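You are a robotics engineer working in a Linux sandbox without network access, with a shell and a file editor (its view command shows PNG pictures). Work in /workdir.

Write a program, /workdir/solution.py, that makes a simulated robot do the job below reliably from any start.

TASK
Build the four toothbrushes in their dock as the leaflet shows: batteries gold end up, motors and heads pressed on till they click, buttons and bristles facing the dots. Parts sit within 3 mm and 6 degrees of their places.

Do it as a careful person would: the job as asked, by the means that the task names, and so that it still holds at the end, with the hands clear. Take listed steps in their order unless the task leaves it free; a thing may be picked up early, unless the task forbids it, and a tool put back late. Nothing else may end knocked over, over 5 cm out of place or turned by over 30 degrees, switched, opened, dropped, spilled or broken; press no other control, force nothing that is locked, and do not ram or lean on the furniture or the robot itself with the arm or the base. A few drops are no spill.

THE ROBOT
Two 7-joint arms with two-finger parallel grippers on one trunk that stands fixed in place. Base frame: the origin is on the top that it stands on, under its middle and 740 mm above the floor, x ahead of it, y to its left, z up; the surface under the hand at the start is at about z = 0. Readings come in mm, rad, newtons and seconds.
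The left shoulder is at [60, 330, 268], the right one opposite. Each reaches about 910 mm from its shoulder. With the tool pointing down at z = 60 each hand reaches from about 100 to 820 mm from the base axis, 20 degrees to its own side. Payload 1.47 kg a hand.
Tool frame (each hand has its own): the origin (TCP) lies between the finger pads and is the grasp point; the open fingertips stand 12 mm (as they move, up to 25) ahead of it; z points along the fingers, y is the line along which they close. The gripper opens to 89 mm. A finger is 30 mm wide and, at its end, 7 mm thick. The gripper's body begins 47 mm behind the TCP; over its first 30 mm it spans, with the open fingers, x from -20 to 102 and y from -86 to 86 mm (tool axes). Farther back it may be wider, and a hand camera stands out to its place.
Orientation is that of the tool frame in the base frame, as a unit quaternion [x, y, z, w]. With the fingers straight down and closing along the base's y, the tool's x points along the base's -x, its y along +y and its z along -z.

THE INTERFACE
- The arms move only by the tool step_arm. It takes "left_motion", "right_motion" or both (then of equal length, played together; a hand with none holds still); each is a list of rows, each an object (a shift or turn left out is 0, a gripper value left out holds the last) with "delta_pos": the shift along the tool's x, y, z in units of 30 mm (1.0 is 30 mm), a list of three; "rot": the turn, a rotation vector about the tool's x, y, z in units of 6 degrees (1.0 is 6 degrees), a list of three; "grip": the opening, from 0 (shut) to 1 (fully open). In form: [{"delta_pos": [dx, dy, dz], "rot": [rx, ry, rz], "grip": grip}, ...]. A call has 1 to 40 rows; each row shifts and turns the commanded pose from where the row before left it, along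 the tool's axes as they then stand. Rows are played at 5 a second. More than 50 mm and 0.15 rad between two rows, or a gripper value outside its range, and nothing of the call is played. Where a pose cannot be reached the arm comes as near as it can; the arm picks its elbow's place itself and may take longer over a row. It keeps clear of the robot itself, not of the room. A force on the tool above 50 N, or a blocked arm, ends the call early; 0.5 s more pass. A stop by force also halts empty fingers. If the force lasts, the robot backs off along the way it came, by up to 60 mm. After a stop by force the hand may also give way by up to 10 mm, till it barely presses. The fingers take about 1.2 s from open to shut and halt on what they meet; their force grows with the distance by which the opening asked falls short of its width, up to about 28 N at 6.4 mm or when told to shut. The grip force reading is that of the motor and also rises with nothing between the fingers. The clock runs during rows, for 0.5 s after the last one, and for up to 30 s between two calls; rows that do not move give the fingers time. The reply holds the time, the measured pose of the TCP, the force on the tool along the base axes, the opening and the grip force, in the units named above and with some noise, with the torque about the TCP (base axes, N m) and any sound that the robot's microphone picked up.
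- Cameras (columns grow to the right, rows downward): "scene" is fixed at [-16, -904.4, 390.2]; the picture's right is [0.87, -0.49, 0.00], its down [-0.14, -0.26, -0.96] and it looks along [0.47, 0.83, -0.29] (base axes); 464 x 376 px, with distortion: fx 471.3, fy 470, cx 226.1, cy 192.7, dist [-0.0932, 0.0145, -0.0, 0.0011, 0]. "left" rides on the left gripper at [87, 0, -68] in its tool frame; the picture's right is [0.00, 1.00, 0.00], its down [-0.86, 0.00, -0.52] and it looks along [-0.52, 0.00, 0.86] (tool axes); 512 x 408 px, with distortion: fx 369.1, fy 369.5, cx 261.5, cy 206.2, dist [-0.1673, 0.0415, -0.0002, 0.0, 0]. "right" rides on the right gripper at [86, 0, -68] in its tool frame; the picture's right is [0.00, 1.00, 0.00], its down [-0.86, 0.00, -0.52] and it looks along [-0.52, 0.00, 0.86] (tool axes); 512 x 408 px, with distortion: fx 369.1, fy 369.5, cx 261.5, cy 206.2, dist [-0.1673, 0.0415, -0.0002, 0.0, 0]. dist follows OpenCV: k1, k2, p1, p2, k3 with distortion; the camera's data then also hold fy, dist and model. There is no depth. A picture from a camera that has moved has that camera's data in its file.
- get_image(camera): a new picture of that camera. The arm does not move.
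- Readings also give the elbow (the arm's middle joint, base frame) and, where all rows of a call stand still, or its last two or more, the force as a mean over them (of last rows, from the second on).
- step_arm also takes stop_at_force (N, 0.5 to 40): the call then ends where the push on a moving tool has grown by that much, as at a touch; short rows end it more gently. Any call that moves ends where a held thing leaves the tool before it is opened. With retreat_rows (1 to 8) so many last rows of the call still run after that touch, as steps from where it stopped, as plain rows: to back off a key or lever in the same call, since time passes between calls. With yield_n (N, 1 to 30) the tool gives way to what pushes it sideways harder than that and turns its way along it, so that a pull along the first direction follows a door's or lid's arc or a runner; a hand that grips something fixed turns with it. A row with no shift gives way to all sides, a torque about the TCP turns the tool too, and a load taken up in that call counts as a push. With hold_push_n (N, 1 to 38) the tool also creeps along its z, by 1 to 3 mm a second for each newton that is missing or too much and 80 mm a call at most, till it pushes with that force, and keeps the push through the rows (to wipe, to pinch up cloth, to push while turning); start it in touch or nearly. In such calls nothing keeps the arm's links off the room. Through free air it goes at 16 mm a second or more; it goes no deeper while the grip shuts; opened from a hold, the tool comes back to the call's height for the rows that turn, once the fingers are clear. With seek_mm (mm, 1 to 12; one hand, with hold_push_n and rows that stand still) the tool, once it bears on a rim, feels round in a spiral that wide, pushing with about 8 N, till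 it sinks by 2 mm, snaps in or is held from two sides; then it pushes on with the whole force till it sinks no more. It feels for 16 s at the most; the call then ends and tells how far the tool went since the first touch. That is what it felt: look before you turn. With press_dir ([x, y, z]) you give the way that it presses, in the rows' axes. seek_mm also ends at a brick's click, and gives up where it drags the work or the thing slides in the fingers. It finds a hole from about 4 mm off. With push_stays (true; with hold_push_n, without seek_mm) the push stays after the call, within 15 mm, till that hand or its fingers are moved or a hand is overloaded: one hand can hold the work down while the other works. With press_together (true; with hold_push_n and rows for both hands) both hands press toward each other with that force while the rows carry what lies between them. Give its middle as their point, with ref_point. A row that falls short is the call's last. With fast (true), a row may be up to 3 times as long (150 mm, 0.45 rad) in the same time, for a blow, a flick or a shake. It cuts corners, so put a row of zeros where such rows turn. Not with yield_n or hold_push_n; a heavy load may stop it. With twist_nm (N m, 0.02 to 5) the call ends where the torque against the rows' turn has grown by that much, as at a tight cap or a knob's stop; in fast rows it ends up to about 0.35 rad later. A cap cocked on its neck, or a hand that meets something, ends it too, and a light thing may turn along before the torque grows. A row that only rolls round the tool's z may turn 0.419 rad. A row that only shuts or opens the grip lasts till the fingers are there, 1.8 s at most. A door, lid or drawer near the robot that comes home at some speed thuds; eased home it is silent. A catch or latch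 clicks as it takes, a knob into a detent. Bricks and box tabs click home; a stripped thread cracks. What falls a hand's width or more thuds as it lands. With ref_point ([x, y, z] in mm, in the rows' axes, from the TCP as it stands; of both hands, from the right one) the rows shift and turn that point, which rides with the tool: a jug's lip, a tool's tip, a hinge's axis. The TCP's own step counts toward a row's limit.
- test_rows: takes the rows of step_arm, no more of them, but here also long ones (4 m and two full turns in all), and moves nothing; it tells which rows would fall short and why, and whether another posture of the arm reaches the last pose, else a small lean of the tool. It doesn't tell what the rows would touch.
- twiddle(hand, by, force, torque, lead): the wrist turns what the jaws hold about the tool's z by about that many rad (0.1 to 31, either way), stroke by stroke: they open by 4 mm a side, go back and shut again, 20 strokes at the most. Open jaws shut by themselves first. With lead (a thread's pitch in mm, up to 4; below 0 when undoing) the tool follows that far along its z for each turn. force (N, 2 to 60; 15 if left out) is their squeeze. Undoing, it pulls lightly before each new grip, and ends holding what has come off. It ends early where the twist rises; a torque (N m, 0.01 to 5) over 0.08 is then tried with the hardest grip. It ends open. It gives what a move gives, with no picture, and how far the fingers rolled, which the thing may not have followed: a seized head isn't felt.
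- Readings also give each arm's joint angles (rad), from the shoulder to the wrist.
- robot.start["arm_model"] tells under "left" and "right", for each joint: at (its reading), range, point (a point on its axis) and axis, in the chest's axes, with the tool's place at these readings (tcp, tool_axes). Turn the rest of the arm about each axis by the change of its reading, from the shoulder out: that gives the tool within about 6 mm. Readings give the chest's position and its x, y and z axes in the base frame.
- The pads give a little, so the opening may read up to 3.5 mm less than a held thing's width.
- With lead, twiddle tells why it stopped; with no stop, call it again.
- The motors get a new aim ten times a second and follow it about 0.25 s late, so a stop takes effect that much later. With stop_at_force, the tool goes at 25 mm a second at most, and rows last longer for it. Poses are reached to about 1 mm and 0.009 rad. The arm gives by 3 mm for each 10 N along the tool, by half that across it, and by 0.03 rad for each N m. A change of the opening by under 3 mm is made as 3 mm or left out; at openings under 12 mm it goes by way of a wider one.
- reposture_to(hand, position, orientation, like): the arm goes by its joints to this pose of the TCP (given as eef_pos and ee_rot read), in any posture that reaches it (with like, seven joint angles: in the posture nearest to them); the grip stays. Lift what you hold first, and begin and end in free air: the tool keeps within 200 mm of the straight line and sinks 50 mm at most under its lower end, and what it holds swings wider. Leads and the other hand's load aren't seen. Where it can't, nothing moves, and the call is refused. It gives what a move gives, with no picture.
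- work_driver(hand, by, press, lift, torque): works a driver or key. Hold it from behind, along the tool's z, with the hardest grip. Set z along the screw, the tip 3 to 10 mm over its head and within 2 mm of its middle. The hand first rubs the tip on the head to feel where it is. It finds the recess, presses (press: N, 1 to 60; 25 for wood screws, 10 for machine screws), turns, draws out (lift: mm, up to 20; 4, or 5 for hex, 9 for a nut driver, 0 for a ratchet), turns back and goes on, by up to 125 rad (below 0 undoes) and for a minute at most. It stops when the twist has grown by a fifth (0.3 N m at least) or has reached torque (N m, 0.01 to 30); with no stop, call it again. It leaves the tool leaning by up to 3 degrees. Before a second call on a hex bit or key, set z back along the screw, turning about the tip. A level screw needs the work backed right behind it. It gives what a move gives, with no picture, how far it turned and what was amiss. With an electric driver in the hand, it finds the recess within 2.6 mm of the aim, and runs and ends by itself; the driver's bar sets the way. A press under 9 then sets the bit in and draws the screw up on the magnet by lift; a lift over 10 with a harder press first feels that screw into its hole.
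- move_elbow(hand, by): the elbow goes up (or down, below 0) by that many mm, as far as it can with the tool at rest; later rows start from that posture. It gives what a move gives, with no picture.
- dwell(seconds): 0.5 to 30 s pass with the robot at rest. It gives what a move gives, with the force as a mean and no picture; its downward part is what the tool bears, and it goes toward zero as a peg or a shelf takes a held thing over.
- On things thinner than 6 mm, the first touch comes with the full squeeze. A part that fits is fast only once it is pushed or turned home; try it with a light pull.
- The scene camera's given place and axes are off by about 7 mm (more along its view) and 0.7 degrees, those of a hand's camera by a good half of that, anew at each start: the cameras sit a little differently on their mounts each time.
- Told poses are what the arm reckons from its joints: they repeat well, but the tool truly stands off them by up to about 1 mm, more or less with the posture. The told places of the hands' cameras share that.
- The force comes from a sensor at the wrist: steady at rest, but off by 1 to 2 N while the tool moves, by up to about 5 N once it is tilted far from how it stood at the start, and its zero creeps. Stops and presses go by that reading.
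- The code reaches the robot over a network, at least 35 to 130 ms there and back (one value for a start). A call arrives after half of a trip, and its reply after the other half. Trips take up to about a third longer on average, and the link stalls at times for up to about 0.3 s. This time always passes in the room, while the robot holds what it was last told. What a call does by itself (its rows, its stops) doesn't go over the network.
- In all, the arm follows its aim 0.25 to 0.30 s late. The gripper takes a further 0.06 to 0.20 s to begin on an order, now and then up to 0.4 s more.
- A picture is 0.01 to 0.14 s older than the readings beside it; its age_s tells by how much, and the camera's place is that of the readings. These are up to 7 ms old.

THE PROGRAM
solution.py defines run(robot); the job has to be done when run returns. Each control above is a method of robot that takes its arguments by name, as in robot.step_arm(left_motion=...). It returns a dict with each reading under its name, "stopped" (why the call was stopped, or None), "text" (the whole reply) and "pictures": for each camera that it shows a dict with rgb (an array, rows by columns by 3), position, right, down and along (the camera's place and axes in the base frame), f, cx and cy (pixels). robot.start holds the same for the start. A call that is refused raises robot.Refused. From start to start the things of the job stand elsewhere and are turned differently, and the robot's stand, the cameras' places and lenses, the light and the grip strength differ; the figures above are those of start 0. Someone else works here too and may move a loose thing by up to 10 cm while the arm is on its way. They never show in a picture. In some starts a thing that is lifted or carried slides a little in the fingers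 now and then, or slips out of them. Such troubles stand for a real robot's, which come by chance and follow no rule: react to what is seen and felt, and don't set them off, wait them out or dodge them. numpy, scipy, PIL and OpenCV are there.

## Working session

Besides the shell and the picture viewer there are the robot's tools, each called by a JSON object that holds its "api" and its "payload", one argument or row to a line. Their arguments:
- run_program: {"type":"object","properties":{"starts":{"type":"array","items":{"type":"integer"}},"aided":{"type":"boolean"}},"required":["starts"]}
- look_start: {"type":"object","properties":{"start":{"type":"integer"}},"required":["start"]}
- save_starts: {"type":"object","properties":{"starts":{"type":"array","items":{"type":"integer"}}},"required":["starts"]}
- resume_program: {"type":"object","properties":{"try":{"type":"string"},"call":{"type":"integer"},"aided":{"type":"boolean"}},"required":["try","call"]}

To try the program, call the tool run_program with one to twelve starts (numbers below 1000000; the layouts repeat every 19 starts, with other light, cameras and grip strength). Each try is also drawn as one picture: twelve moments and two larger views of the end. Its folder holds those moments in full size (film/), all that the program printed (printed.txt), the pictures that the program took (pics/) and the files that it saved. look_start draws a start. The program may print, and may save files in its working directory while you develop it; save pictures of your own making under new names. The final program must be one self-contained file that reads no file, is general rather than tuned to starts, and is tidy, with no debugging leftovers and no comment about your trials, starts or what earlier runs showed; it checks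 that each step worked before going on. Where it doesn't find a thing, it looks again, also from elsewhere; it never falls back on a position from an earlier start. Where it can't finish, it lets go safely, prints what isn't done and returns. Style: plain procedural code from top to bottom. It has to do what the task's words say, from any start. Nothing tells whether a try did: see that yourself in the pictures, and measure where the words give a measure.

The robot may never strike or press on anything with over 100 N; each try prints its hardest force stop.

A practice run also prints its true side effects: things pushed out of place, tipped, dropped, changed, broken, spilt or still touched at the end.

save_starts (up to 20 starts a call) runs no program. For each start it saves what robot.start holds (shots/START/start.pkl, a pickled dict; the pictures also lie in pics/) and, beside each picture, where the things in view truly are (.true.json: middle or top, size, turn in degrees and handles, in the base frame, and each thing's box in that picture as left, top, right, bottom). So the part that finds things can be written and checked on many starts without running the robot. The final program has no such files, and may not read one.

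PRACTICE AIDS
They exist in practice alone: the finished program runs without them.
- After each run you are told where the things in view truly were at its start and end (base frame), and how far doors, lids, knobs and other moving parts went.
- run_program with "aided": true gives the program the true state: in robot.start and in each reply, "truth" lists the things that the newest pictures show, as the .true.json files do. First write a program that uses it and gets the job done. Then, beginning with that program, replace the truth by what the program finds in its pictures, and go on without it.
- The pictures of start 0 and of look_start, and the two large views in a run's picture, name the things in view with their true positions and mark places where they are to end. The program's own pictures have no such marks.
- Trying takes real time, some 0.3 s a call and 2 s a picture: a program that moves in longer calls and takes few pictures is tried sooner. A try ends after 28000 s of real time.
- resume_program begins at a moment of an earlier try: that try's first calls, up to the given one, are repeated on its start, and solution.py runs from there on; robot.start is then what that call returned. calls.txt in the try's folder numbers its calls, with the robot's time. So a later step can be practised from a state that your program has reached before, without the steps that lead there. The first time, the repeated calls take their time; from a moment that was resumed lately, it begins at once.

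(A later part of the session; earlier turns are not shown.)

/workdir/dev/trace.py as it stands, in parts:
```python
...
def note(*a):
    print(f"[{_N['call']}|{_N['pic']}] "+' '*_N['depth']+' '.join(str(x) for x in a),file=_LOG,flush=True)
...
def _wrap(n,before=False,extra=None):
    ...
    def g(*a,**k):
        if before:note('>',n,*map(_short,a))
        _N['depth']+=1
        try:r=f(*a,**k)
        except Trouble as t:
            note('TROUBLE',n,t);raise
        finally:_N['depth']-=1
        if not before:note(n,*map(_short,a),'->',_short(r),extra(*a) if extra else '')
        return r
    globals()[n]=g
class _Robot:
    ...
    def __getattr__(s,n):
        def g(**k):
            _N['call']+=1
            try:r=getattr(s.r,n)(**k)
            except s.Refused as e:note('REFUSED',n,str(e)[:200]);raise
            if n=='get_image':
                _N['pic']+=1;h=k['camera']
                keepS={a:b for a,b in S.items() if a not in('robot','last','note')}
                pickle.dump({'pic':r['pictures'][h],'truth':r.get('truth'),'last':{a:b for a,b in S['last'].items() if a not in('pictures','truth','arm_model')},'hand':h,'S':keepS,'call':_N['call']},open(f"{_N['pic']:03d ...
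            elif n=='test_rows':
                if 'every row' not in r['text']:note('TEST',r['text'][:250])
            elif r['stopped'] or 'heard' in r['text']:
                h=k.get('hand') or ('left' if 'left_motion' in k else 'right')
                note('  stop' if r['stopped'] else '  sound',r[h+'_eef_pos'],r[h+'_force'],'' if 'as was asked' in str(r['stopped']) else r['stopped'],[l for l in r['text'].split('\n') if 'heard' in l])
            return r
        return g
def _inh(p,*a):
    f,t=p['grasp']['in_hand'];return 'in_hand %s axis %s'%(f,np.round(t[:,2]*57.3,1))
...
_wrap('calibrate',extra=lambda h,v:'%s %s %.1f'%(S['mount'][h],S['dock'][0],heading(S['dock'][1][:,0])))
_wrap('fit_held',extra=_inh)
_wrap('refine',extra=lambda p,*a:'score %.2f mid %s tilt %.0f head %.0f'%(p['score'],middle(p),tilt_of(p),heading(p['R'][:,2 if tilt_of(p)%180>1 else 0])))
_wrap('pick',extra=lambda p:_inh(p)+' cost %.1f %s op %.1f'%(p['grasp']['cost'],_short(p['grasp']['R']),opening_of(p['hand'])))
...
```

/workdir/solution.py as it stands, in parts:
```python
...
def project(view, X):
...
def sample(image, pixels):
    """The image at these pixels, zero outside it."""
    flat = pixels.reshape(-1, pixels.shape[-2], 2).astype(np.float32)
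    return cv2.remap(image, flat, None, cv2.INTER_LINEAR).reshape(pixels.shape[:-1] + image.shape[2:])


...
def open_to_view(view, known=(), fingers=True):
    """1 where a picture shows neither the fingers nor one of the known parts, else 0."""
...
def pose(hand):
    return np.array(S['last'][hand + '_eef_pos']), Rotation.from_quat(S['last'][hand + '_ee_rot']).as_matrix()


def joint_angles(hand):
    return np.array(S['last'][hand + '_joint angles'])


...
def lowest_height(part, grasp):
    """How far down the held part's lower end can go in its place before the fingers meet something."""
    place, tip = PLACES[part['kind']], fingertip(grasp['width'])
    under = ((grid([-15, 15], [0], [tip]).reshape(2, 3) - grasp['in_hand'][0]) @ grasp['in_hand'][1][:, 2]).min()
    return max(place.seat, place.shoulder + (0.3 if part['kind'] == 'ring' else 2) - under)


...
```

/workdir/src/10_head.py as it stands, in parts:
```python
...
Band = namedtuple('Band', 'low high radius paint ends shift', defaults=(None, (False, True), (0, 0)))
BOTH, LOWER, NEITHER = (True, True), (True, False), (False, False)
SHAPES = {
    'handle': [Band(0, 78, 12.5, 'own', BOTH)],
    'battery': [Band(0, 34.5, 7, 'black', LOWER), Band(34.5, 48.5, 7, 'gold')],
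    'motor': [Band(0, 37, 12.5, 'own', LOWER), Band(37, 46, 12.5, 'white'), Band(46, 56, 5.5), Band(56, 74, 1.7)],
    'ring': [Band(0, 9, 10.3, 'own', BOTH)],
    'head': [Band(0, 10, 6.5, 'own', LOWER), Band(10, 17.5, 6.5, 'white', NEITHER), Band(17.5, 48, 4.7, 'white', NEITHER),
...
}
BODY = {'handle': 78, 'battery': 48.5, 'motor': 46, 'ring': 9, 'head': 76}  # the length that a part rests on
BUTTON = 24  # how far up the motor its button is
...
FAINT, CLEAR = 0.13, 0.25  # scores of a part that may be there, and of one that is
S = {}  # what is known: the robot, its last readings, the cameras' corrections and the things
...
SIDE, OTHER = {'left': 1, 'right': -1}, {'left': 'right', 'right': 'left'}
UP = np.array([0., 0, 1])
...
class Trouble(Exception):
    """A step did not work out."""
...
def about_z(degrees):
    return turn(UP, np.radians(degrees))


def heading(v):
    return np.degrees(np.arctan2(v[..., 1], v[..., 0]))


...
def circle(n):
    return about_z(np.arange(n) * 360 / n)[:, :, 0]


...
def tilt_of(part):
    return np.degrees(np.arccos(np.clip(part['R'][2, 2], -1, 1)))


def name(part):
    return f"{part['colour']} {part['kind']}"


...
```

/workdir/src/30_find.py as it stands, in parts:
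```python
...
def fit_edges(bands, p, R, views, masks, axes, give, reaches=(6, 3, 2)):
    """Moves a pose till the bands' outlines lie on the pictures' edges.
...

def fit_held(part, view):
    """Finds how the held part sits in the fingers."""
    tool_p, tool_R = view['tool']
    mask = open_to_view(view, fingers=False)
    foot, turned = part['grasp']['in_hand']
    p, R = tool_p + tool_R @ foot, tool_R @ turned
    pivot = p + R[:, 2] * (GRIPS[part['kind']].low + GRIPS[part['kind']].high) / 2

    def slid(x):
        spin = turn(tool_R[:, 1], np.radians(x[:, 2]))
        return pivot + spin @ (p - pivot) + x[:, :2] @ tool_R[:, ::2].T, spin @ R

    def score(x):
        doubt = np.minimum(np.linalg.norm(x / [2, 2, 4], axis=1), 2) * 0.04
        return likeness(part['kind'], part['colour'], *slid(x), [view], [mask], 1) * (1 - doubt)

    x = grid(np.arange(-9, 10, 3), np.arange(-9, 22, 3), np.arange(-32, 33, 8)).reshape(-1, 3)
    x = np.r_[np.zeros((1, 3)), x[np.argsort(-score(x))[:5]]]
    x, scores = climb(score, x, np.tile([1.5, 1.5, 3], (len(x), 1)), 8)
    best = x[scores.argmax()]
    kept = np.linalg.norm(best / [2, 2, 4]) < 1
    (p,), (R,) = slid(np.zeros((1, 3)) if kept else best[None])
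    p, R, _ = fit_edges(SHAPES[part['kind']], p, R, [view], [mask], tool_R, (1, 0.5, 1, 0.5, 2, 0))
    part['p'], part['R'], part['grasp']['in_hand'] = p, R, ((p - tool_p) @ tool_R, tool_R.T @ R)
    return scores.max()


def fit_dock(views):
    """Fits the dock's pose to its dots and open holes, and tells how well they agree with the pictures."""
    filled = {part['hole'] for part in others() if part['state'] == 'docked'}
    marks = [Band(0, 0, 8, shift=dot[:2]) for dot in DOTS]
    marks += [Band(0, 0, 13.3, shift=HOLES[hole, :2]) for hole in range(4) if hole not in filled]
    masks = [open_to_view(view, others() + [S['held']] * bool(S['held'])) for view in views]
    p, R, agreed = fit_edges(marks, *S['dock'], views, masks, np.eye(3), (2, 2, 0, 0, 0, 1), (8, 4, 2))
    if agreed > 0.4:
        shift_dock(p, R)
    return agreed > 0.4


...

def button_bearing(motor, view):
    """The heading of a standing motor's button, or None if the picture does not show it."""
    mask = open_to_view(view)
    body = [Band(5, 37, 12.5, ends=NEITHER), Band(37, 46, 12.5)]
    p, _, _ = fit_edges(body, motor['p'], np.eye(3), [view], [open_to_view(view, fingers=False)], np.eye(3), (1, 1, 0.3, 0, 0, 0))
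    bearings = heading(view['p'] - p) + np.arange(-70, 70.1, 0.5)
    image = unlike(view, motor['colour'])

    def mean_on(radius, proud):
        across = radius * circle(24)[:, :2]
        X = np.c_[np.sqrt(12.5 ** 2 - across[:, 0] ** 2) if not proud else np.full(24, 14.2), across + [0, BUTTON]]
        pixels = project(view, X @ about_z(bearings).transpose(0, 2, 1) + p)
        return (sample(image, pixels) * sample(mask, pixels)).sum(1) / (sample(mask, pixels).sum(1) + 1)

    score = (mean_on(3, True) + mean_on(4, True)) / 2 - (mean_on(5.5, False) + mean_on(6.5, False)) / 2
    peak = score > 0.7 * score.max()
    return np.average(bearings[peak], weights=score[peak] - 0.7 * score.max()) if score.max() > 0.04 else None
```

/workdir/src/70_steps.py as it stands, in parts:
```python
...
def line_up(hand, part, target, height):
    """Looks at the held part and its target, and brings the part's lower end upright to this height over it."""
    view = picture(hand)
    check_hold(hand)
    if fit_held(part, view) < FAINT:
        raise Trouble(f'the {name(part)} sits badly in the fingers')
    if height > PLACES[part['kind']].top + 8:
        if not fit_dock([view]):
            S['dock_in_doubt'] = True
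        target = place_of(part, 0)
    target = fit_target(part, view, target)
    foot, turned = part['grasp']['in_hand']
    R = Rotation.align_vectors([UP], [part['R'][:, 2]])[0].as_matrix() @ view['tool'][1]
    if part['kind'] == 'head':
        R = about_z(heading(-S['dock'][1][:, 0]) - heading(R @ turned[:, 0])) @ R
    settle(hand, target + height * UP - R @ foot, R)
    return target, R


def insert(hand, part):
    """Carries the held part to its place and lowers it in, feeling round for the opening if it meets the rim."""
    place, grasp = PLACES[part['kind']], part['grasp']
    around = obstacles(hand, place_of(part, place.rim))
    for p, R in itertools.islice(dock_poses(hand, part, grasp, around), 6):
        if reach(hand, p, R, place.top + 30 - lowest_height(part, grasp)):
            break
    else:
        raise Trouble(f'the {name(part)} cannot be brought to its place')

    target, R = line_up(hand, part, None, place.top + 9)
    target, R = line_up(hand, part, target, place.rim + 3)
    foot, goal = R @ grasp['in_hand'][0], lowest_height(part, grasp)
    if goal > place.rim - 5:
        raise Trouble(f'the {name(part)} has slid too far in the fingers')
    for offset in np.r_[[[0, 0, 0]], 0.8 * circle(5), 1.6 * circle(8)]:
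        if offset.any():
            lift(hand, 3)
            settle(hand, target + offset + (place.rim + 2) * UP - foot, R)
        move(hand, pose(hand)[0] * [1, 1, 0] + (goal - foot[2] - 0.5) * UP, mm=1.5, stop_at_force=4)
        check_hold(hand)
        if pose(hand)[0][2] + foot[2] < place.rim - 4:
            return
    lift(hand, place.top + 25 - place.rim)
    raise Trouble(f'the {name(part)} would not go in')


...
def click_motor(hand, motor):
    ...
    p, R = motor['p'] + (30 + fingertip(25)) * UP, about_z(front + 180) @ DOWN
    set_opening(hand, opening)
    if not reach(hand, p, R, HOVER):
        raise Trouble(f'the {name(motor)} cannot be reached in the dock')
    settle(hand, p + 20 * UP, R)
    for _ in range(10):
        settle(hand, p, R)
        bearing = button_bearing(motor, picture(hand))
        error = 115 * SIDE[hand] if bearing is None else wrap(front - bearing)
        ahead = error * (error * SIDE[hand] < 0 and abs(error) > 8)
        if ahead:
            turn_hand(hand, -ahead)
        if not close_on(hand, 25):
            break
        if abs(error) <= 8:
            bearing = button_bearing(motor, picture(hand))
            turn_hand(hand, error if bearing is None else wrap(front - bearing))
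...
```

View /workdir/v/a.png

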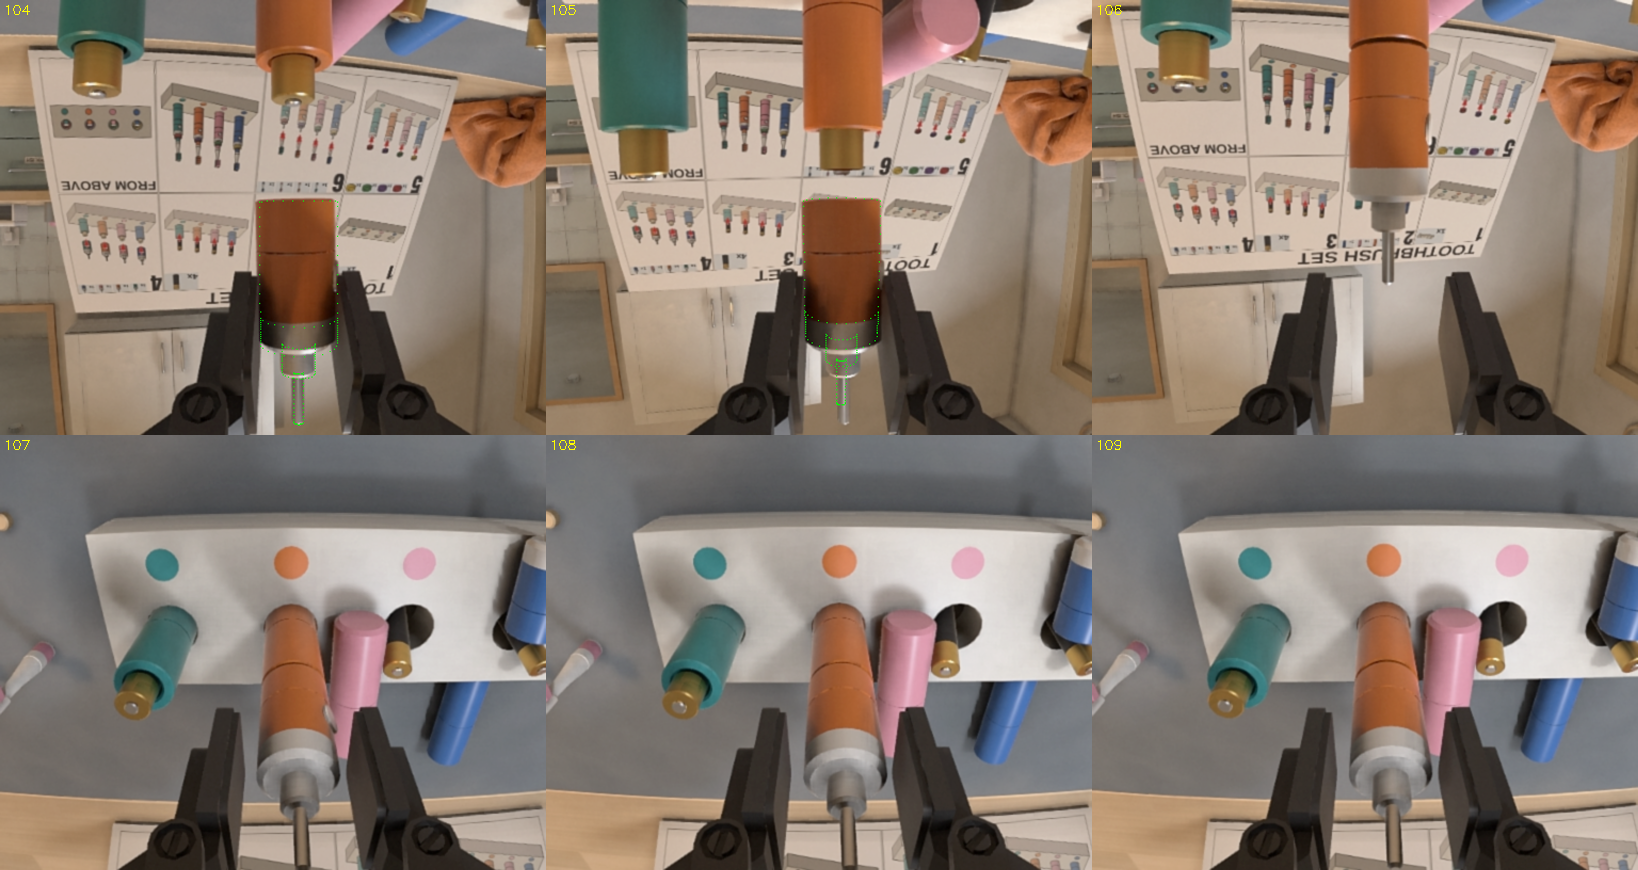

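```bash
cd /workdir && python3 - <<'E'
import re
f='src/30_find.py';s=open(f).read()
a=s.index('def fit_held');b=s.index('def fit_dock')
s=s[:a]+'''def fit_held(part, view):
    """Finds how the held part sits in the fingers."""
    tool_p, tool_R = view['tool']
    mask = open_to_view(view, fingers=False)
    foot, turned = part['grasp']['in_hand']
    p, R = tool_p + tool_R @ foot, tool_R @ turned
    bands = SHAPES[part['kind']][:2 if part['kind'] == 'head' else 9] + BORES.get(part['kind'], [])
    p, R, agreed = fit_edges(bands, p, R, [view], [mask], tool_R, (0.15, 0.4, 0.1, 0.05, 0.1, 0), (5, 3, 2))
    part['p'], part['R'], part['seen_in_hand'] = p, R, ((p - tool_p) @ tool_R, tool_R.T @ R)
    return agreed


'''+s[b:]
a=s.index('def button_bearing')
s=s[:a]+'''def button_bearing(motor, view):
    """The heading of a standing motor's button, or None if the picture does not show it."""
    body = [Band(5, 37, 12.5, ends=NEITHER), Band(37, 43, 12.5, ends=NEITHER), Band(56, 74, 1.7)]
    p, _, _ = fit_edges(body, motor['p'], np.eye(3), [view], [open_to_view(view, fingers=False)], np.eye(3), (1, 1, 0.3, 0, 0, 0))
    bearings = heading(view['p'] - p) + np.arange(-56, 56.1, 0.5)
    paleness = np.log((view['rgb'] / S['white'][view['hand']]).min(2) + 0.03)

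    def on_circle(radius, proud):
        across = radius * circle(24)[:, :2]
        X = np.c_[np.full(24, 14.2) if proud else np.sqrt(12.5 ** 2 - across[:, 0] ** 2), across + [0, BUTTON]]
        return sample(paleness, project(view, X @ about_z(bearings).transpose(0, 2, 1) + p))

    inside, outside = np.c_[on_circle(2, True), on_circle(3.5, True)], np.c_[on_circle(6, False), on_circle(7, False)]
    if (np.percentile(inside, 25, 1) - np.percentile(outside, 75, 1)).max() < 0.08:
        return None
    score = inside.mean(1) - outside.mean(1)
    peak = score > 0.6 * score.max()
    return np.average(bearings[peak], weights=score[peak] - 0.6 * score.max())


'''
open(f,'w').write(s)
f='src/10_head.py';s=open(f).read()
s=s.replace("BODY = {","BORES = {'handle': [Band(78, 78, 8)], 'ring': [Band(9, 9, 6.2)]}\nBODY = {")
open(f,'w').write(s)
f='src/70_steps.py';s=open(f).read()
s=s.replace("""    if fit_held(part, view) < FAINT:
        raise Trouble(f'the {name(part)} sits badly in the fingers')
""","""    fit_held(part, view)
""")
s=s.replace("""    foot, turned = part['grasp']['in_hand']
    R = Rotation.align_vectors([UP], [part['R'][:, 2]])""","""    foot, turned = part['seen_in_hand']
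    R = Rotation.align_vectors([UP], [part['R'][:, 2]])""")
s=s.replace("foot, goal = R @ grasp['in_hand'][0], lowest_height(part, grasp)","foot, goal = R @ part['seen_in_hand'][0], lowest_height(part, grasp)")
s=s.replace("if goal > place.rim - 5:","if goal > place.rim - 4.5:")
s=s.replace("error = 115 * SIDE[hand] if","error = 95 * SIDE[hand] if")
open(f,'w').write(s)
f='dev/trace.py';s=open(f).read()
s=s.replace("except s.Refused as e:note('REFUSED',n,str(e)[:200]);raise","except s.Refused as e:note('REFUSED',n,str(e)[:100],*([np.round(x,2).tolist() for x in(joint_angles(k['hand']),k['like'],pose(k['hand'])[0],k['position'])] if n=='reposture_to' else []));raise")
s=s.replace("            return r\n        return g","""            if n!='test_rows' and S.get('held'):
                h=S['held']['hand'];o=r[h+'_opening']
                if abs(o-_N.get('op',o))>0.4 and _N.get('who') is S['held']['grasp']:note('  OPENING',_N['op'],'->',o,r[h+'_grip_force'])
                _N['op'],_N['who']=o,S['held']['grasp']
            return r
        return g""")
s=s.replace("def _inh(p,*a):","""_HALF={'handle':39,'battery':25,'motor':37,'ring':4.5,'head':38}
def _true(q,p=None,R=None):
    p,R=(q['p'],q['R']) if p is None else (p,R)
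    c=p+R@[2*(q['kind']=='head'),0,_HALF[q['kind']]]
    T=[t for t in _N.get('truth') or [] if 'centre' in t and q['kind'] in t['name'] and (q['kind']=='battery' or q['colour'] in t['name'])]
    if not T:return ' T?'
    t=min(T,key=lambda t:np.linalg.norm(t['centre']-c));e=t['centre']-c
    if q['kind']=='battery' and np.linalg.norm(e)>35:return ' T?'
    return ' T%s tilt %s yaw %s'%(e,t['tilt'],t['yaw'])+(' OFF' if np.linalg.norm(e)>3 else '')
def _held(q,v):
    f,t=q['grasp']['in_hand'];tp,tR=v['tool']
    return 'd %s'%(q['seen_in_hand'][0]-f)+_true(q,tp+tR@f,tR@t)+' vs %.0f'%tilt_of({'R':tR@t})
def _inh(p,*a):""")
s=s.replace("_wrap('fit_held',extra=_inh)","_wrap('fit_held',extra=_held)\n_wrap('check_seated',extra=lambda h,q:_true(q))")
s=s.replace("_N['pic']+=1;h=k['camera']","_N['pic']+=1;h=k['camera'];_N['truth']=r.get('truth')")
s=s.replace("heading(p['R'][:,2 if tilt_of(p)%180>1 else 0])))","heading(p['R'][:,2 if tilt_of(p)%180>1 else 0]))+_true(p))")
open(f,'w').write(s)
E
cat > dev/build.sh <<'E'
cd /workdir; cat src/*.py dev/trace.py > solution.py; python3 -m py_compile solution.py && echo built
E
bash dev/build.sh; df -h /workdir | tail -1; du -sh runs/013_start0
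```

```text
built
/dev/vda        252G  2.7G   79G   4% /
198M	runs/013_start0
```

{"api": "run_program", "payload": {
  "starts": [38,40,41,42,45,49,50,51],
  "aided": true
}}

```text
start 38: the program ran to its end; ended at 209 s after 130 calls; force stops 0; side effects: wb handle blue is still touched; picture: runs/014_start38/film.png
truly, at the start (base frame, mm): blue brush handle middle [473.0, 361.0, 51.0], turned 11.0 degrees; toothbrush battery middle [276.0, 158.0, 37.0], turned -45.0 degrees; yellow name ring middle [234.0, -310.0, 17.0], turned 173.0 degrees; pink brush handle middle [509.0, -49.0, 51.0], turned 148.0 degrees; toothbrush battery middle [313.0, 249.0, 37.0], turned -119.0 degrees; green name ring middle [305.0, -305.0, 17.0], turned 94.0 degrees; orange brush handle middle [368.0, 240.0, 51.0], turned 146.0 degrees; toothbrush battery middle [317.0, 284.0, 37.0], turned -90.0 degrees; purple name ring middle [211.0, -157.0, 17.0], turned 160.0 degrees; teal brush handle middle [353.0, 321.0, 51.0], turned -176.0 degrees; toothbrush battery middle [245.0, 164.0, 37.0], turned 81.0 degrees; red name ring middle [235.0, -234.0, 17.0], turned 25.0 degrees; blue brush motor middle [483.0, -279.0, 25.0], turned 50.0 degrees; blue brush head middle [360.0, -344.0, 50.0], turned -90.0 degrees; pink brush motor middle [434.0, -418.0, 25.0], turned 159.0 degrees; pink brush head middle [360.0, -220.0, 50.0], turned -90.0 degrees
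truly, at the end (base frame, mm): blue brush handle middle [331.0, 59.0, 117.0], turned 10.0 degrees; toothbrush battery middle [276.0, 158.0, 37.0], turned -45.0 degrees; yellow name ring middle [234.0, -310.0, 17.0], turned 173.0 degrees; pink brush handle middle [509.0, -49.0, 51.0], turned 148.0 degrees; toothbrush battery middle [313.0, 249.0, 37.0], turned -119.0 degrees; green name ring middle [305.0, -305.0, 17.0], turned 94.0 degrees; orange brush handle middle [368.0, 240.0, 51.0], turned 146.0 degrees; toothbrush battery middle [317.0, 284.0, 37.0], turned -90.0 degrees; purple name ring middle [211.0, -157.0, 17.0], turned 160.0 degrees; teal brush handle middle [353.0, 321.0, 51.0], turned -176.0 degrees; toothbrush battery middle [245.0, 164.0, 37.0], turned 81.0 degrees; red name ring middle [235.0, -234.0, 17.0], turned 25.0 degrees; blue brush motor middle [483.0, -279.0, 25.0], turned 53.0 degrees; blue brush head middle [360.0, -344.0, 50.0], turned -90.0 degrees; pink brush motor middle [434.0, -418.0, 25.0], turned 159.0 degrees; pink brush head middle [360.0, -220.0, 50.0], turned -90.0 degrees
CRASH ake_view(S['robot'].get_image(camera=hand)['pictures'][hand], hand, pose(hand), opening_of(hand))
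                     ~~~~~~~~~~~~~~~~~~~~^^^^^^^^^^^^^
  File "solution.py", line 1550, in g
    h=S['held']['hand'];o=r[h+'_opening']
                          ~^^^^^^^^^^^^^^
KeyError: 'left_opening'

start 40: the program ran to its end; ended at 220 s after 133 calls; force stops 0; side effects: wb handle blue is still touched; picture: runs/014_start40/film.png
truly, at the start (base frame, mm): blue brush handle middle [404.0, 281.0, 51.0], turned 5.0 degrees; toothbrush battery middle [169.0, 136.0, 37.0], turned -137.0 degrees; yellow name ring middle [272.0, -470.0, 17.0], turned 178.0 degrees; pink brush handle middle [405.0, -1.0, 51.0], turned 85.0 degrees; toothbrush battery middle [259.0, 136.0, 37.0], turned -107.0 degrees; green name ring middle [191.0, -370.0, 17.0], turned 95.0 degrees; orange brush handle middle [320.0, 186.0, 51.0], turned 114.0 degrees; toothbrush battery middle [216.0, 111.0, 37.0], turned -13.0 degrees; purple name ring middle [197.0, -222.0, 17.0], turned 86.0 degrees; teal brush handle middle [343.0, 262.0, 51.0], turned -60.0 degrees; toothbrush battery middle [254.0, 321.0, 37.0], turned -15.0 degrees; red name ring middle [186.0, -171.0, 17.0], turned -20.0 degrees; blue brush motor middle [439.0, -283.0, 24.0], turned 130.0 degrees; blue brush head middle [310.0, -394.0, 50.0], turned -90.0 degrees; pink brush motor middle [420.0, -577.0, 13.0], turned 61.0 degrees; pink brush head middle [310.0, -270.0, 50.0], turned -90.0 degrees
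truly, at the end (base frame, mm): blue brush handle middle [280.0, 9.0, 117.0], turned 5.0 degrees; toothbrush battery middle [169.0, 136.0, 37.0], turned -137.0 degrees; yellow name ring middle [272.0, -470.0, 17.0], turned 178.0 degrees; pink brush handle middle [405.0, -1.0, 51.0], turned 85.0 degrees; toothbrush battery middle [259.0, 136.0, 37.0], turned -107.0 degrees; orange brush handle middle [320.0, 186.0, 51.0], turned 114.0 degrees; toothbrush battery middle [216.0, 111.0, 37.0], turned -13.0 degrees; purple name ring middle [197.0, -222.0, 17.0], turned 86.0 degrees; teal brush handle middle [343.0, 262.0, 51.0], turned -60.0 degrees; toothbrush battery middle [254.0, 321.0, 37.0], turned -15.0 degrees; red name ring middle [186.0, -171.0, 17.0], turned -20.0 degrees; blue brush motor middle [439.0, -283.0, 24.0], turned 130.0 degrees; blue brush head middle [310.0, -394.0, 50.0], turned -90.0 degrees; pink brush motor middle [420.0, -577.0, 13.0], turned 61.0 degrees; pink brush head middle [310.0, -270.0, 50.0], turned -90.0 degrees; orange brush motor middle [455.0, -200.0, 24.0], turned 179.0 degrees
CRASH ake_view(S['robot'].get_image(camera=hand)['pictures'][hand], hand, pose(hand), opening_of(hand))
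                     ~~~~~~~~~~~~~~~~~~~~^^^^^^^^^^^^^
  File "solution.py", line 1550, in g
    h=S['held']['hand'];o=r[h+'_opening']
                          ~^^^^^^^^^^^^^^
KeyError: 'left_opening'

start 41: the program ran to its end; ended at 218 s after 129 calls; force stops 0; side effects: wb handle blue is still touched; picture: runs/014_start41/film.png
truly, at the start (base frame, mm): blue brush handle middle [451.0, 418.0, 51.0], turned -166.0 degrees; toothbrush battery middle [199.0, 210.0, 25.0], turned -94.0 degrees; yellow name ring middle [239.0, -322.0, 17.0], turned -178.0 degrees; pink brush handle middle [410.0, 34.0, 51.0], turned 1.0 degrees; toothbrush battery middle [308.0, 423.0, 37.0], turned 75.0 degrees; green name ring middle [327.0, -384.0, 17.0], turned -4.0 degrees; orange brush handle middle [497.0, 286.0, 51.0], turned 178.0 degrees; toothbrush battery middle [309.0, 362.0, 37.0], turned 97.0 degrees; purple name ring middle [314.0, -224.0, 17.0], turned 77.0 degrees; teal brush handle middle [353.0, 310.0, 51.0], turned 167.0 degrees; toothbrush battery middle [303.0, 231.0, 37.0], turned 62.0 degrees; red name ring middle [236.0, -100.0, 17.0], turned -54.0 degrees; blue brush motor middle [452.0, -124.0, 25.0], turned -177.0 degrees; blue brush head middle [360.0, -294.0, 50.0], turned -90.0 degrees; pink brush motor middle [466.0, -266.0, 25.0], turned 118.0 degrees; pink brush head middle [360.0, -170.0, 50.0], turned -90.0 degrees
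truly, at the end (base frame, mm): blue brush handle middle [330.0, 110.0, 117.0], turned -166.0 degrees; toothbrush battery middle [199.0, 210.0, 25.0], turned -94.0 degrees; yellow name ring middle [239.0, -322.0, 17.0], turned -178.0 degrees; pink brush handle middle [410.0, 34.0, 51.0], turned 1.0 degrees; toothbrush battery middle [308.0, 423.0, 37.0], turned 75.0 degrees; green name ring middle [327.0, -384.0, 17.0], turned -4.0 degrees; orange brush handle middle [497.0, 286.0, 51.0], turned 178.0 degrees; toothbrush battery middle [309.0, 362.0, 37.0], turned 97.0 degrees; purple name ring middle [314.0, -224.0, 17.0], turned 77.0 degrees; teal brush handle middle [353.0, 310.0, 51.0], turned 167.0 degrees; toothbrush battery middle [303.0, 231.0, 37.0], turned 62.0 degrees; red name ring middle [236.0, -100.0, 17.0], turned -54.0 degrees; blue brush motor middle [451.0, -122.0, 24.0], turned 105.0 degrees; blue brush head middle [360.0, -294.0, 50.0], turned -90.0 degrees; pink brush motor middle [463.0, -266.0, 24.0], turned 177.0 degrees; pink brush head middle [360.0, -170.0, 50.0], turned -90.0 degrees
CRASH ake_view(S['robot'].get_image(camera=hand)['pictures'][hand], hand, pose(hand), opening_of(hand))
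                     ~~~~~~~~~~~~~~~~~~~~^^^^^^^^^^^^^
  File "solution.py", line 1550, in g
    h=S['held']['hand'];o=r[h+'_opening']
                          ~^^^^^^^^^^^^^^
KeyError: 'left_opening'

start 42: the program ran to its end; ended at 206 s after 123 calls; force stops 0; side effects: wb handle blue is still touched; picture: runs/014_start42/film.png
truly, at the start (base frame, mm): blue brush handle middle [402.0, 222.0, 51.0], turned -141.0 degrees; toothbrush battery middle [234.0, 71.0, 37.0], turned -40.0 degrees; yellow name ring middle [247.0, -542.0, 17.0], turned -80.0 degrees; pink brush handle middle [478.0, 55.0, 51.0], turned -11.0 degrees; toothbrush battery middle [317.0, 122.0, 37.0], turned -90.0 degrees; green name ring middle [313.0, -405.0, 17.0], turned 75.0 degrees; orange brush handle middle [352.0, 64.0, 51.0], turned 165.0 degrees; toothbrush battery middle [279.0, 54.0, 37.0], turned 44.0 degrees; purple name ring middle [234.0, -346.0, 17.0], turned 123.0 degrees; teal brush handle middle [502.0, 248.0, 51.0], turned 69.0 degrees; toothbrush battery middle [317.0, 246.0, 37.0], turned -90.0 degrees; red name ring middle [306.0, -280.0, 17.0], turned -100.0 degrees; blue brush motor middle [480.0, -272.0, 24.0], turned -131.0 degrees; blue brush head middle [360.0, -444.0, 50.0], turned -90.0 degrees; pink brush motor middle [463.0, -566.0, 16.0], turned -15.0 degrees; pink brush head middle [360.0, -320.0, 50.0], turned -90.0 degrees
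truly, at the end (base frame, mm): blue brush handle middle [328.0, -40.0, 118.0], turned -141.0 degrees; toothbrush battery middle [234.0, 71.0, 37.0], turned -40.0 degrees; yellow name ring middle [247.0, -542.0, 17.0], turned -80.0 degrees; pink brush handle middle [478.0, 55.0, 51.0], turned -11.0 degrees; toothbrush battery middle [317.0, 122.0, 37.0], turned -90.0 degrees; green name ring middle [313.0, -405.0, 17.0], turned 75.0 degrees; orange brush handle middle [352.0, 64.0, 51.0], turned 165.0 degrees; toothbrush battery middle [279.0, 54.0, 37.0], turned 44.0 degrees; purple name ring middle [234.0, -346.0, 17.0], turned 123.0 degrees; teal brush handle middle [502.0, 248.0, 51.0], turned 69.0 degrees; toothbrush battery middle [317.0, 246.0, 37.0], turned -90.0 degrees; red name ring middle [306.0, -280.0, 17.0], turned -101.0 degrees; blue brush motor middle [480.0, -272.0, 24.0], turned -131.0 degrees; blue brush head middle [360.0, -444.0, 50.0], turned -90.0 degrees; pink brush motor middle [463.0, -566.0, 16.0], turned -15.0 degrees; pink brush head middle [360.0, -320.0, 50.0], turned -90.0 degrees
CRASH ake_view(S['robot'].get_image(camera=hand)['pictures'][hand], hand, pose(hand), opening_of(hand))
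                     ~~~~~~~~~~~~~~~~~~~~^^^^^^^^^^^^^
  File "solution.py", line 1550, in g
    h=S['held']['hand'];o=r[h+'_opening']
                          ~^^^^^^^^^^^^^^
KeyError: 'left_opening'

start 45: the program ran to its end; ended at 190 s after 123 calls; force stops 0; side effects: wb handle blue is still touched; picture: runs/014_start45/film.png
truly, at the start (base frame, mm): blue brush handle middle [512.0, 201.0, 51.0], turned -12.0 degrees; toothbrush battery middle [232.0, 149.0, 37.0], turned -66.0 degrees; yellow name ring middle [242.0, -449.0, 17.0], turned -163.0 degrees; pink brush handle middle [391.0, 182.0, 51.0], turned -59.0 degrees; toothbrush battery middle [317.0, 222.0, 37.0], turned -90.0 degrees; green name ring middle [193.0, -439.0, 5.0], turned 1.0 degrees; orange brush handle middle [350.0, 275.0, 51.0], turned 127.0 degrees; toothbrush battery middle [197.0, 164.0, 25.0], turned 109.0 degrees; purple name ring middle [258.0, -246.0, 17.0], turned -147.0 degrees; teal brush handle middle [360.0, 225.0, 51.0], turned 89.0 degrees; toothbrush battery middle [278.0, 164.0, 37.0], turned 44.0 degrees; red name ring middle [215.0, -287.0, 17.0], turned 134.0 degrees; blue brush motor middle [468.0, -133.0, 25.0], turned -48.0 degrees; blue brush head middle [360.0, -344.0, 50.0], turned -90.0 degrees; pink brush motor middle [457.0, -540.0, 12.0], turned -76.0 degrees; pink brush head middle [360.0, -220.0, 50.0], turned -90.0 degrees
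truly, at the end (base frame, mm): blue brush handle middle [331.0, 60.0, 118.0], turned -12.0 degrees; toothbrush battery middle [232.0, 149.0, 37.0], turned -66.0 degrees; yellow name ring middle [242.0, -449.0, 17.0], turned -163.0 degrees; pink brush handle middle [391.0, 182.0, 51.0], turned -59.0 degrees; toothbrush battery middle [317.0, 222.0, 37.0], turned -90.0 degrees; green name ring middle [193.0, -439.0, 5.0], turned 1.0 degrees; orange brush handle middle [350.0, 275.0, 51.0], turned 127.0 degrees; toothbrush battery middle [197.0, 164.0, 25.0], turned 109.0 degrees; purple name ring middle [258.0, -246.0, 17.0], turned -147.0 degrees; teal brush handle middle [360.0, 225.0, 51.0], turned 89.0 degrees; toothbrush battery middle [278.0, 164.0, 37.0], turned 44.0 degrees; red name ring middle [215.0, -287.0, 17.0], turned 134.0 degrees; blue brush motor middle [466.0, -134.0, 24.0], turned -137.0 degrees; blue brush head middle [360.0, -344.0, 50.0], turned -90.0 degrees; pink brush motor middle [457.0, -540.0, 12.0], turned -76.0 degrees; pink brush head middle [360.0, -220.0, 50.0], turned -90.0 degrees
CRASH ake_view(S['robot'].get_image(camera=hand)['pictures'][hand], hand, pose(hand), opening_of(hand))
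                     ~~~~~~~~~~~~~~~~~~~~^^^^^^^^^^^^^
  File "solution.py", line 1550, in g
    h=S['held']['hand'];o=r[h+'_opening']
                          ~^^^^^^^^^^^^^^
KeyError: 'left_opening'

start 49: the program ran to its end; ended at 232 s after 129 calls; force stops 0; side effects: wb handle blue is still touched; picture: runs/014_start49/film.png
truly, at the start (base frame, mm): blue brush handle middle [297.0, 124.0, 51.0], turned 64.0 degrees; toothbrush battery middle [205.0, 177.0, 37.0], turned -164.0 degrees; yellow name ring middle [276.0, -298.0, 17.0], turned -92.0 degrees; pink brush handle middle [446.0, 133.0, 51.0], turned -40.0 degrees; toothbrush battery middle [258.0, 256.0, 37.0], turned -67.0 degrees; green name ring middle [190.0, -313.0, 17.0], turned 173.0 degrees; orange brush handle middle [449.0, 249.0, 51.0], turned -87.0 degrees; toothbrush battery middle [162.0, 151.0, 37.0], turned 2.0 degrees; purple name ring middle [201.0, -152.0, 17.0], turned 174.0 degrees; teal brush handle middle [299.0, 212.0, 51.0], turned 180.0 degrees; toothbrush battery middle [267.0, 346.0, 37.0], turned -90.0 degrees; red name ring middle [77.0, -106.0, 5.0], turned -143.0 degrees; blue brush motor middle [423.0, -257.0, 25.0], turned 109.0 degrees; blue brush head middle [310.0, -344.0, 50.0], turned -90.0 degrees; pink brush motor middle [359.0, -335.0, 25.0], turned 22.0 degrees; pink brush head middle [310.0, -220.0, 50.0], turned -90.0 degrees
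truly, at the end (base frame, mm): blue brush handle middle [280.0, 60.0, 117.0], turned 64.0 degrees; toothbrush battery middle [205.0, 177.0, 37.0], turned -164.0 degrees; yellow name ring middle [276.0, -298.0, 17.0], turned -92.0 degrees; pink brush handle middle [446.0, 133.0, 51.0], turned -40.0 degrees; toothbrush battery middle [258.0, 256.0, 37.0], turned -67.0 degrees; green name ring middle [190.0, -313.0, 17.0], turned 173.0 degrees; orange brush handle middle [449.0, 249.0, 51.0], turned -87.0 degrees; toothbrush battery middle [162.0, 151.0, 37.0], turned 2.0 degrees; purple name ring middle [201.0, -152.0, 17.0], turned 174.0 degrees; teal brush handle middle [299.0, 212.0, 51.0], turned 180.0 degrees; red name ring middle [77.0, -106.0, 5.0], turned -143.0 degrees; blue brush motor middle [421.0, -258.0, 24.0], turned -163.0 degrees; blue brush head middle [310.0, -344.0, 50.0], turned -90.0 degrees; pink brush motor middle [358.0, -333.0, 24.0], turned 111.0 degrees; pink brush head middle [310.0, -220.0, 50.0], turned -90.0 degrees; orange brush motor middle [399.0, -184.0, 24.0], turned -100.0 degrees
CRASH ake_view(S['robot'].get_image(camera=hand)['pictures'][hand], hand, pose(hand), opening_of(hand))
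                     ~~~~~~~~~~~~~~~~~~~~^^^^^^^^^^^^^
  File "solution.py", line 1550, in g
    h=S['held']['hand'];o=r[h+'_opening']
                          ~^^^^^^^^^^^^^^
KeyError: 'left_opening'

start 50: the program ran to its end; ended at 211 s after 132 calls; force stops 0; side effects: wb handle blue is still touched; picture: runs/014_start50/film.png
truly, at the start (base frame, mm): blue brush handle middle [475.0, 300.0, 51.0], turned -169.0 degrees; toothbrush battery middle [289.0, 278.0, 37.0], turned 102.0 degrees; yellow name ring middle [208.0, -211.0, 17.0], turned -38.0 degrees; pink brush handle middle [362.0, 242.0, 51.0], turned -94.0 degrees; toothbrush battery middle [210.0, 281.0, 37.0], turned -134.0 degrees; green name ring middle [143.0, -236.0, 5.0], turned -52.0 degrees; orange brush handle middle [469.0, 350.0, 51.0], turned 36.0 degrees; toothbrush battery middle [313.0, 407.0, 37.0], turned -113.0 degrees; purple name ring middle [306.0, -159.0, 17.0], turned 125.0 degrees; teal brush handle middle [325.0, 485.0, 51.0], turned 71.0 degrees; toothbrush battery middle [236.0, 248.0, 37.0], turned -31.0 degrees; red name ring middle [229.0, -126.0, 17.0], turned 50.0 degrees; blue brush motor middle [484.0, -162.0, 25.0], turned -12.0 degrees; blue brush head middle [360.0, -244.0, 50.0], turned -90.0 degrees; pink brush motor middle [402.0, -267.0, 25.0], turned 110.0 degrees; pink brush head middle [360.0, -120.0, 50.0], turned -90.0 degrees
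truly, at the end (base frame, mm): blue brush handle middle [328.0, 160.0, 117.0], turned -124.0 degrees; toothbrush battery middle [289.0, 278.0, 37.0], turned 102.0 degrees; yellow name ring middle [208.0, -211.0, 17.0], turned -38.0 degrees; pink brush handle middle [362.0, 242.0, 51.0], turned -94.0 degrees; toothbrush battery middle [210.0, 281.0, 37.0], turned -134.0 degrees; green name ring middle [143.0, -236.0, 5.0], turned -52.0 degrees; orange brush handle middle [469.0, 350.0, 51.0], turned 36.0 degrees; toothbrush battery middle [313.0, 407.0, 37.0], turned -113.0 degrees; purple name ring middle [306.0, -159.0, 17.0], turned 125.0 degrees; teal brush handle middle [325.0, 485.0, 51.0], turned 71.0 degrees; toothbrush battery middle [236.0, 248.0, 37.0], turned -31.0 degrees; red name ring middle [229.0, -126.0, 17.0], turned 50.0 degrees; blue brush motor middle [484.0, -164.0, 24.0], turned -102.0 degrees; blue brush head middle [360.0, -244.0, 50.0], turned -90.0 degrees; pink brush motor middle [400.0, -268.0, 24.0], turned -162.0 degrees; pink brush head middle [360.0, -120.0, 50.0], turned -90.0 degrees
CRASH ake_view(S['robot'].get_image(camera=hand)['pictures'][hand], hand, pose(hand), opening_of(hand))
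                     ~~~~~~~~~~~~~~~~~~~~^^^^^^^^^^^^^
  File "solution.py", line 1550, in g
    h=S['held']['hand'];o=r[h+'_opening']
                          ~^^^^^^^^^^^^^^
KeyError: 'left_opening'

start 51: the program ran to its end; ended at 199 s after 127 calls; force stops 0; side effects: wb handle blue is still touched; picture: runs/014_start51/film.png
truly, at the start (base frame, mm): blue brush handle middle [413.0, 262.0, 51.0], turned -162.0 degrees; toothbrush battery middle [230.0, -235.0, 37.0], turned -175.0 degrees; yellow name ring middle [213.0, -443.0, 17.0], turned -10.0 degrees; pink brush handle middle [428.0, -140.0, 51.0], turned -12.0 degrees; toothbrush battery middle [317.0, 122.0, 37.0], turned -90.0 degrees; green name ring middle [318.0, -501.0, 17.0], turned 27.0 degrees; orange brush handle middle [492.0, 191.0, 51.0], turned -10.0 degrees; toothbrush battery middle [271.0, 63.0, 37.0], turned -107.0 degrees; purple name ring middle [196.0, -316.0, 5.0], turned -12.0 degrees; teal brush handle middle [365.0, 212.0, 51.0], turned 54.0 degrees; toothbrush battery middle [317.0, 246.0, 37.0], turned -90.0 degrees; red name ring middle [252.0, -342.0, 17.0], turned -2.0 degrees; blue brush motor middle [500.0, -261.0, 25.0], turned -154.0 degrees; blue brush head middle [360.0, -444.0, 50.0], turned -90.0 degrees; pink brush motor middle [425.0, -396.0, 25.0], turned -153.0 degrees; pink brush head middle [360.0, -320.0, 50.0], turned -90.0 degrees
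truly, at the end (base frame, mm): blue brush handle middle [332.0, -40.0, 117.0], turned -162.0 degrees; toothbrush battery middle [230.0, -235.0, 37.0], turned -175.0 degrees; yellow name ring middle [213.0, -443.0, 17.0], turned -10.0 degrees; pink brush handle middle [428.0, -140.0, 51.0], turned -12.0 degrees; toothbrush battery middle [317.0, 122.0, 37.0], turned -90.0 degrees; green name ring middle [318.0, -501.0, 17.0], turned 27.0 degrees; orange brush handle middle [492.0, 191.0, 51.0], turned -10.0 degrees; toothbrush battery middle [271.0, 63.0, 37.0], turned -107.0 degrees; purple name ring middle [196.0, -316.0, 5.0], turned -12.0 degrees; teal brush handle middle [365.0, 212.0, 51.0], turned 54.0 degrees; toothbrush battery middle [317.0, 246.0, 37.0], turned -90.0 degrees; red name ring middle [252.0, -342.0, 17.0], turned -2.0 degrees; blue brush motor middle [500.0, -261.0, 25.0], turned -171.0 degrees; blue brush head middle [360.0, -444.0, 50.0], turned -90.0 degrees; pink brush motor middle [425.0, -396.0, 25.0], turned -170.0 degrees; pink brush head middle [360.0, -320.0, 50.0], turned -90.0 degrees
CRASH ake_view(S['robot'].get_image(camera=hand)['pictures'][hand], hand, pose(hand), opening_of(hand))
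                     ~~~~~~~~~~~~~~~~~~~~^^^^^^^^^^^^^
  File "solution.py", line 1550, in g
    h=S['held']['hand'];o=r[h+'_opening']
                          ~^^^^^^^^^^^^^^
KeyError: 'left_opening'
```

```bash
cd /workdir && python3 - <<'E'
f='dev/trace.py';s=open(f).read()
s=s.replace("if n!='test_rows' and S.get('held'):","if n not in('test_rows','get_image') and S.get('held'):")
s=s.replace("except s.Refused as e:note('REFUSED'","except s.Refused as e:_N['call']-=1;note('REFUSED'")
open(f,'w').write(s)
E
bash dev/build.sh; for s in 42 50 51; do grep -E "calib|refine|pick" runs/014_start$s/log.txt | cut -c1-190; done
```

```text
built
[26|6]  calibrate left (view,view,view,view) -> True [  2.   -0.7 -13.7  -0.9  -0.7   0.4] [ 330.  -128.9   48. ] 0.2
[72|18]  calibrate right (view,view,view,view) -> True [ 0.9  4.3  3.9 -0.4  0.1  0.7] [ 329.2 -128.7   48. ] 0.3
[107|27]   refine blue handle (view,view,view) -> None score 0.61 mid [401.7 222.7  51. ] tilt 0 head 0 T[ 0.3 -0.7 -0. ] tilt 0 yaw -141.0
[113|28]   refine blue handle (view) 1 -> None score 0.61 mid [402.5 223.2  51. ] tilt 0 head 0 T[-0.5 -1.2 -0. ] tilt 0 yaw -141.0
[117|28]  pick blue handle -> (left,True) in_hand [ 0.   0.  70.6] axis [  0.    0.  -57.3] cost 0.0 R(yaw 0.0 pitch 0.0) op 24.0
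[31|7]  calibrate left (view,view,view,view) -> True [2.5 1.6 3.9 0.2 0.1 0. ] [329.5  70.7  48. ] 0.0
[81|19]  calibrate right (view,view,view,view) -> True [-1.3  1.4  3.5 -0.7  0.1  0.4] [329.5  70.5  48. ] 0.0
[112|28]   refine blue handle (view,view,view) -> None score 0.58 mid [474.  300.8  51. ] tilt 0 head 0 T[ 1.  -0.8  0. ] tilt 0 yaw -169.0
[118|29]   refine blue handle (view) 1 -> None score 0.58 mid [474.6 300.   51. ] tilt 0 head 0 T[ 0.4 -0.  -0. ] tilt 0 yaw -169.0
[126|29]  pick blue handle -> (left,True) in_hand [ 0.  0. 70.] axis [  0.    0.  -57.3] cost 0.2 R(yaw -45.0 pitch 0.0) op 24.8
[26|6]  calibrate left (view,view,view,view) -> True [-1.2 -2.1  4.9 -0.2  0.9 -0.2] [ 329.5 -131.4   48. ] -0.0
[72|18]  calibrate right (view,view,view,view) -> True [ -3.4   1.7 -14.8   0.4  -0.1   0.3] [ 329.8 -130.6   48. ] -0.0
[107|27]   refine blue handle (view,view,view) -> None score 0.54 mid [412.6 261.4  51. ] tilt 0 head 0 T[ 0.4  0.6 -0. ] tilt 0 yaw -162.0
[113|28]   refine blue handle (view) 1 -> None score 0.54 mid [412.3 260.9  51. ] tilt 0 head 0 T[0.7 1.1 0. ] tilt 0 yaw -162.0
[121|28]  pick blue handle -> (left,True) in_hand [ 0.   0.  71.2] axis [  0.    0.  -57.3] cost 0.0 R(yaw 0.0 pitch 0.0) op 24.8
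```

{"api": "run_program", "payload": {
  "starts": [38],
  "aided": true
}}

```text
start 38: the program ran to its end; ended at 1978 s after 1519 calls; force stops 0; side effects: none; picture: runs/015_start38/film.png
truly, at the start (base frame, mm): blue brush handle middle [473.0, 361.0, 51.0], turned 11.0 degrees; toothbrush battery middle [276.0, 158.0, 37.0], turned -45.0 degrees; yellow name ring middle [234.0, -310.0, 17.0], turned 173.0 degrees; pink brush handle middle [509.0, -49.0, 51.0], turned 148.0 degrees; toothbrush battery middle [313.0, 249.0, 37.0], turned -119.0 degrees; green name ring middle [305.0, -305.0, 17.0], turned 94.0 degrees; orange brush handle middle [368.0, 240.0, 51.0], turned 146.0 degrees; toothbrush battery middle [317.0, 284.0, 37.0], turned -90.0 degrees; purple name ring middle [211.0, -157.0, 17.0], turned 160.0 degrees; teal brush handle middle [353.0, 321.0, 51.0], turned -176.0 degrees; toothbrush battery middle [245.0, 164.0, 37.0], turned 81.0 degrees; red name ring middle [235.0, -234.0, 17.0], turned 25.0 degrees; blue brush motor middle [483.0, -279.0, 25.0], turned 50.0 degrees; blue brush head middle [360.0, -344.0, 50.0], turned -90.0 degrees; pink brush motor middle [434.0, -418.0, 25.0], turned 159.0 degrees; pink brush head middle [360.0, -220.0, 50.0], turned -90.0 degrees
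truly, at the end (base frame, mm): blue brush handle middle [331.0, 61.0, 59.0], turned -2.0 degrees; toothbrush battery middle [330.0, -59.0, 87.0], turned -58.0 degrees; yellow name ring middle [331.0, 61.0, 149.0], turned 173.0 degrees; pink brush handle middle [331.0, 1.0, 59.0], turned 139.0 degrees; toothbrush battery middle [330.0, -120.0, 87.0], turned -127.0 degrees; green name ring middle [331.0, 1.0, 149.0], turned 109.0 degrees; orange brush handle middle [331.0, -60.0, 59.0], turned 138.0 degrees; toothbrush battery middle [331.0, 1.0, 87.0], turned -151.0 degrees; purple name ring middle [331.0, -60.0, 149.0], turned 89.0 degrees; teal brush handle middle [330.0, -120.0, 59.0], turned -177.0 degrees; red name ring middle [330.0, -120.0, 149.0], turned 23.0 degrees; blue brush motor middle [331.0, 61.0, 135.0], turned -101.0 degrees; blue brush head middle [328.0, 61.0, 192.0], turned -86.0 degrees; pink brush motor middle [331.0, 1.0, 135.0], turned -97.0 degrees; pink brush head middle [328.0, 1.0, 192.0], turned -88.0 degrees; orange brush motor middle [331.0, -60.0, 135.0], turned -99.0 degrees
the pink motor is not where it was
```

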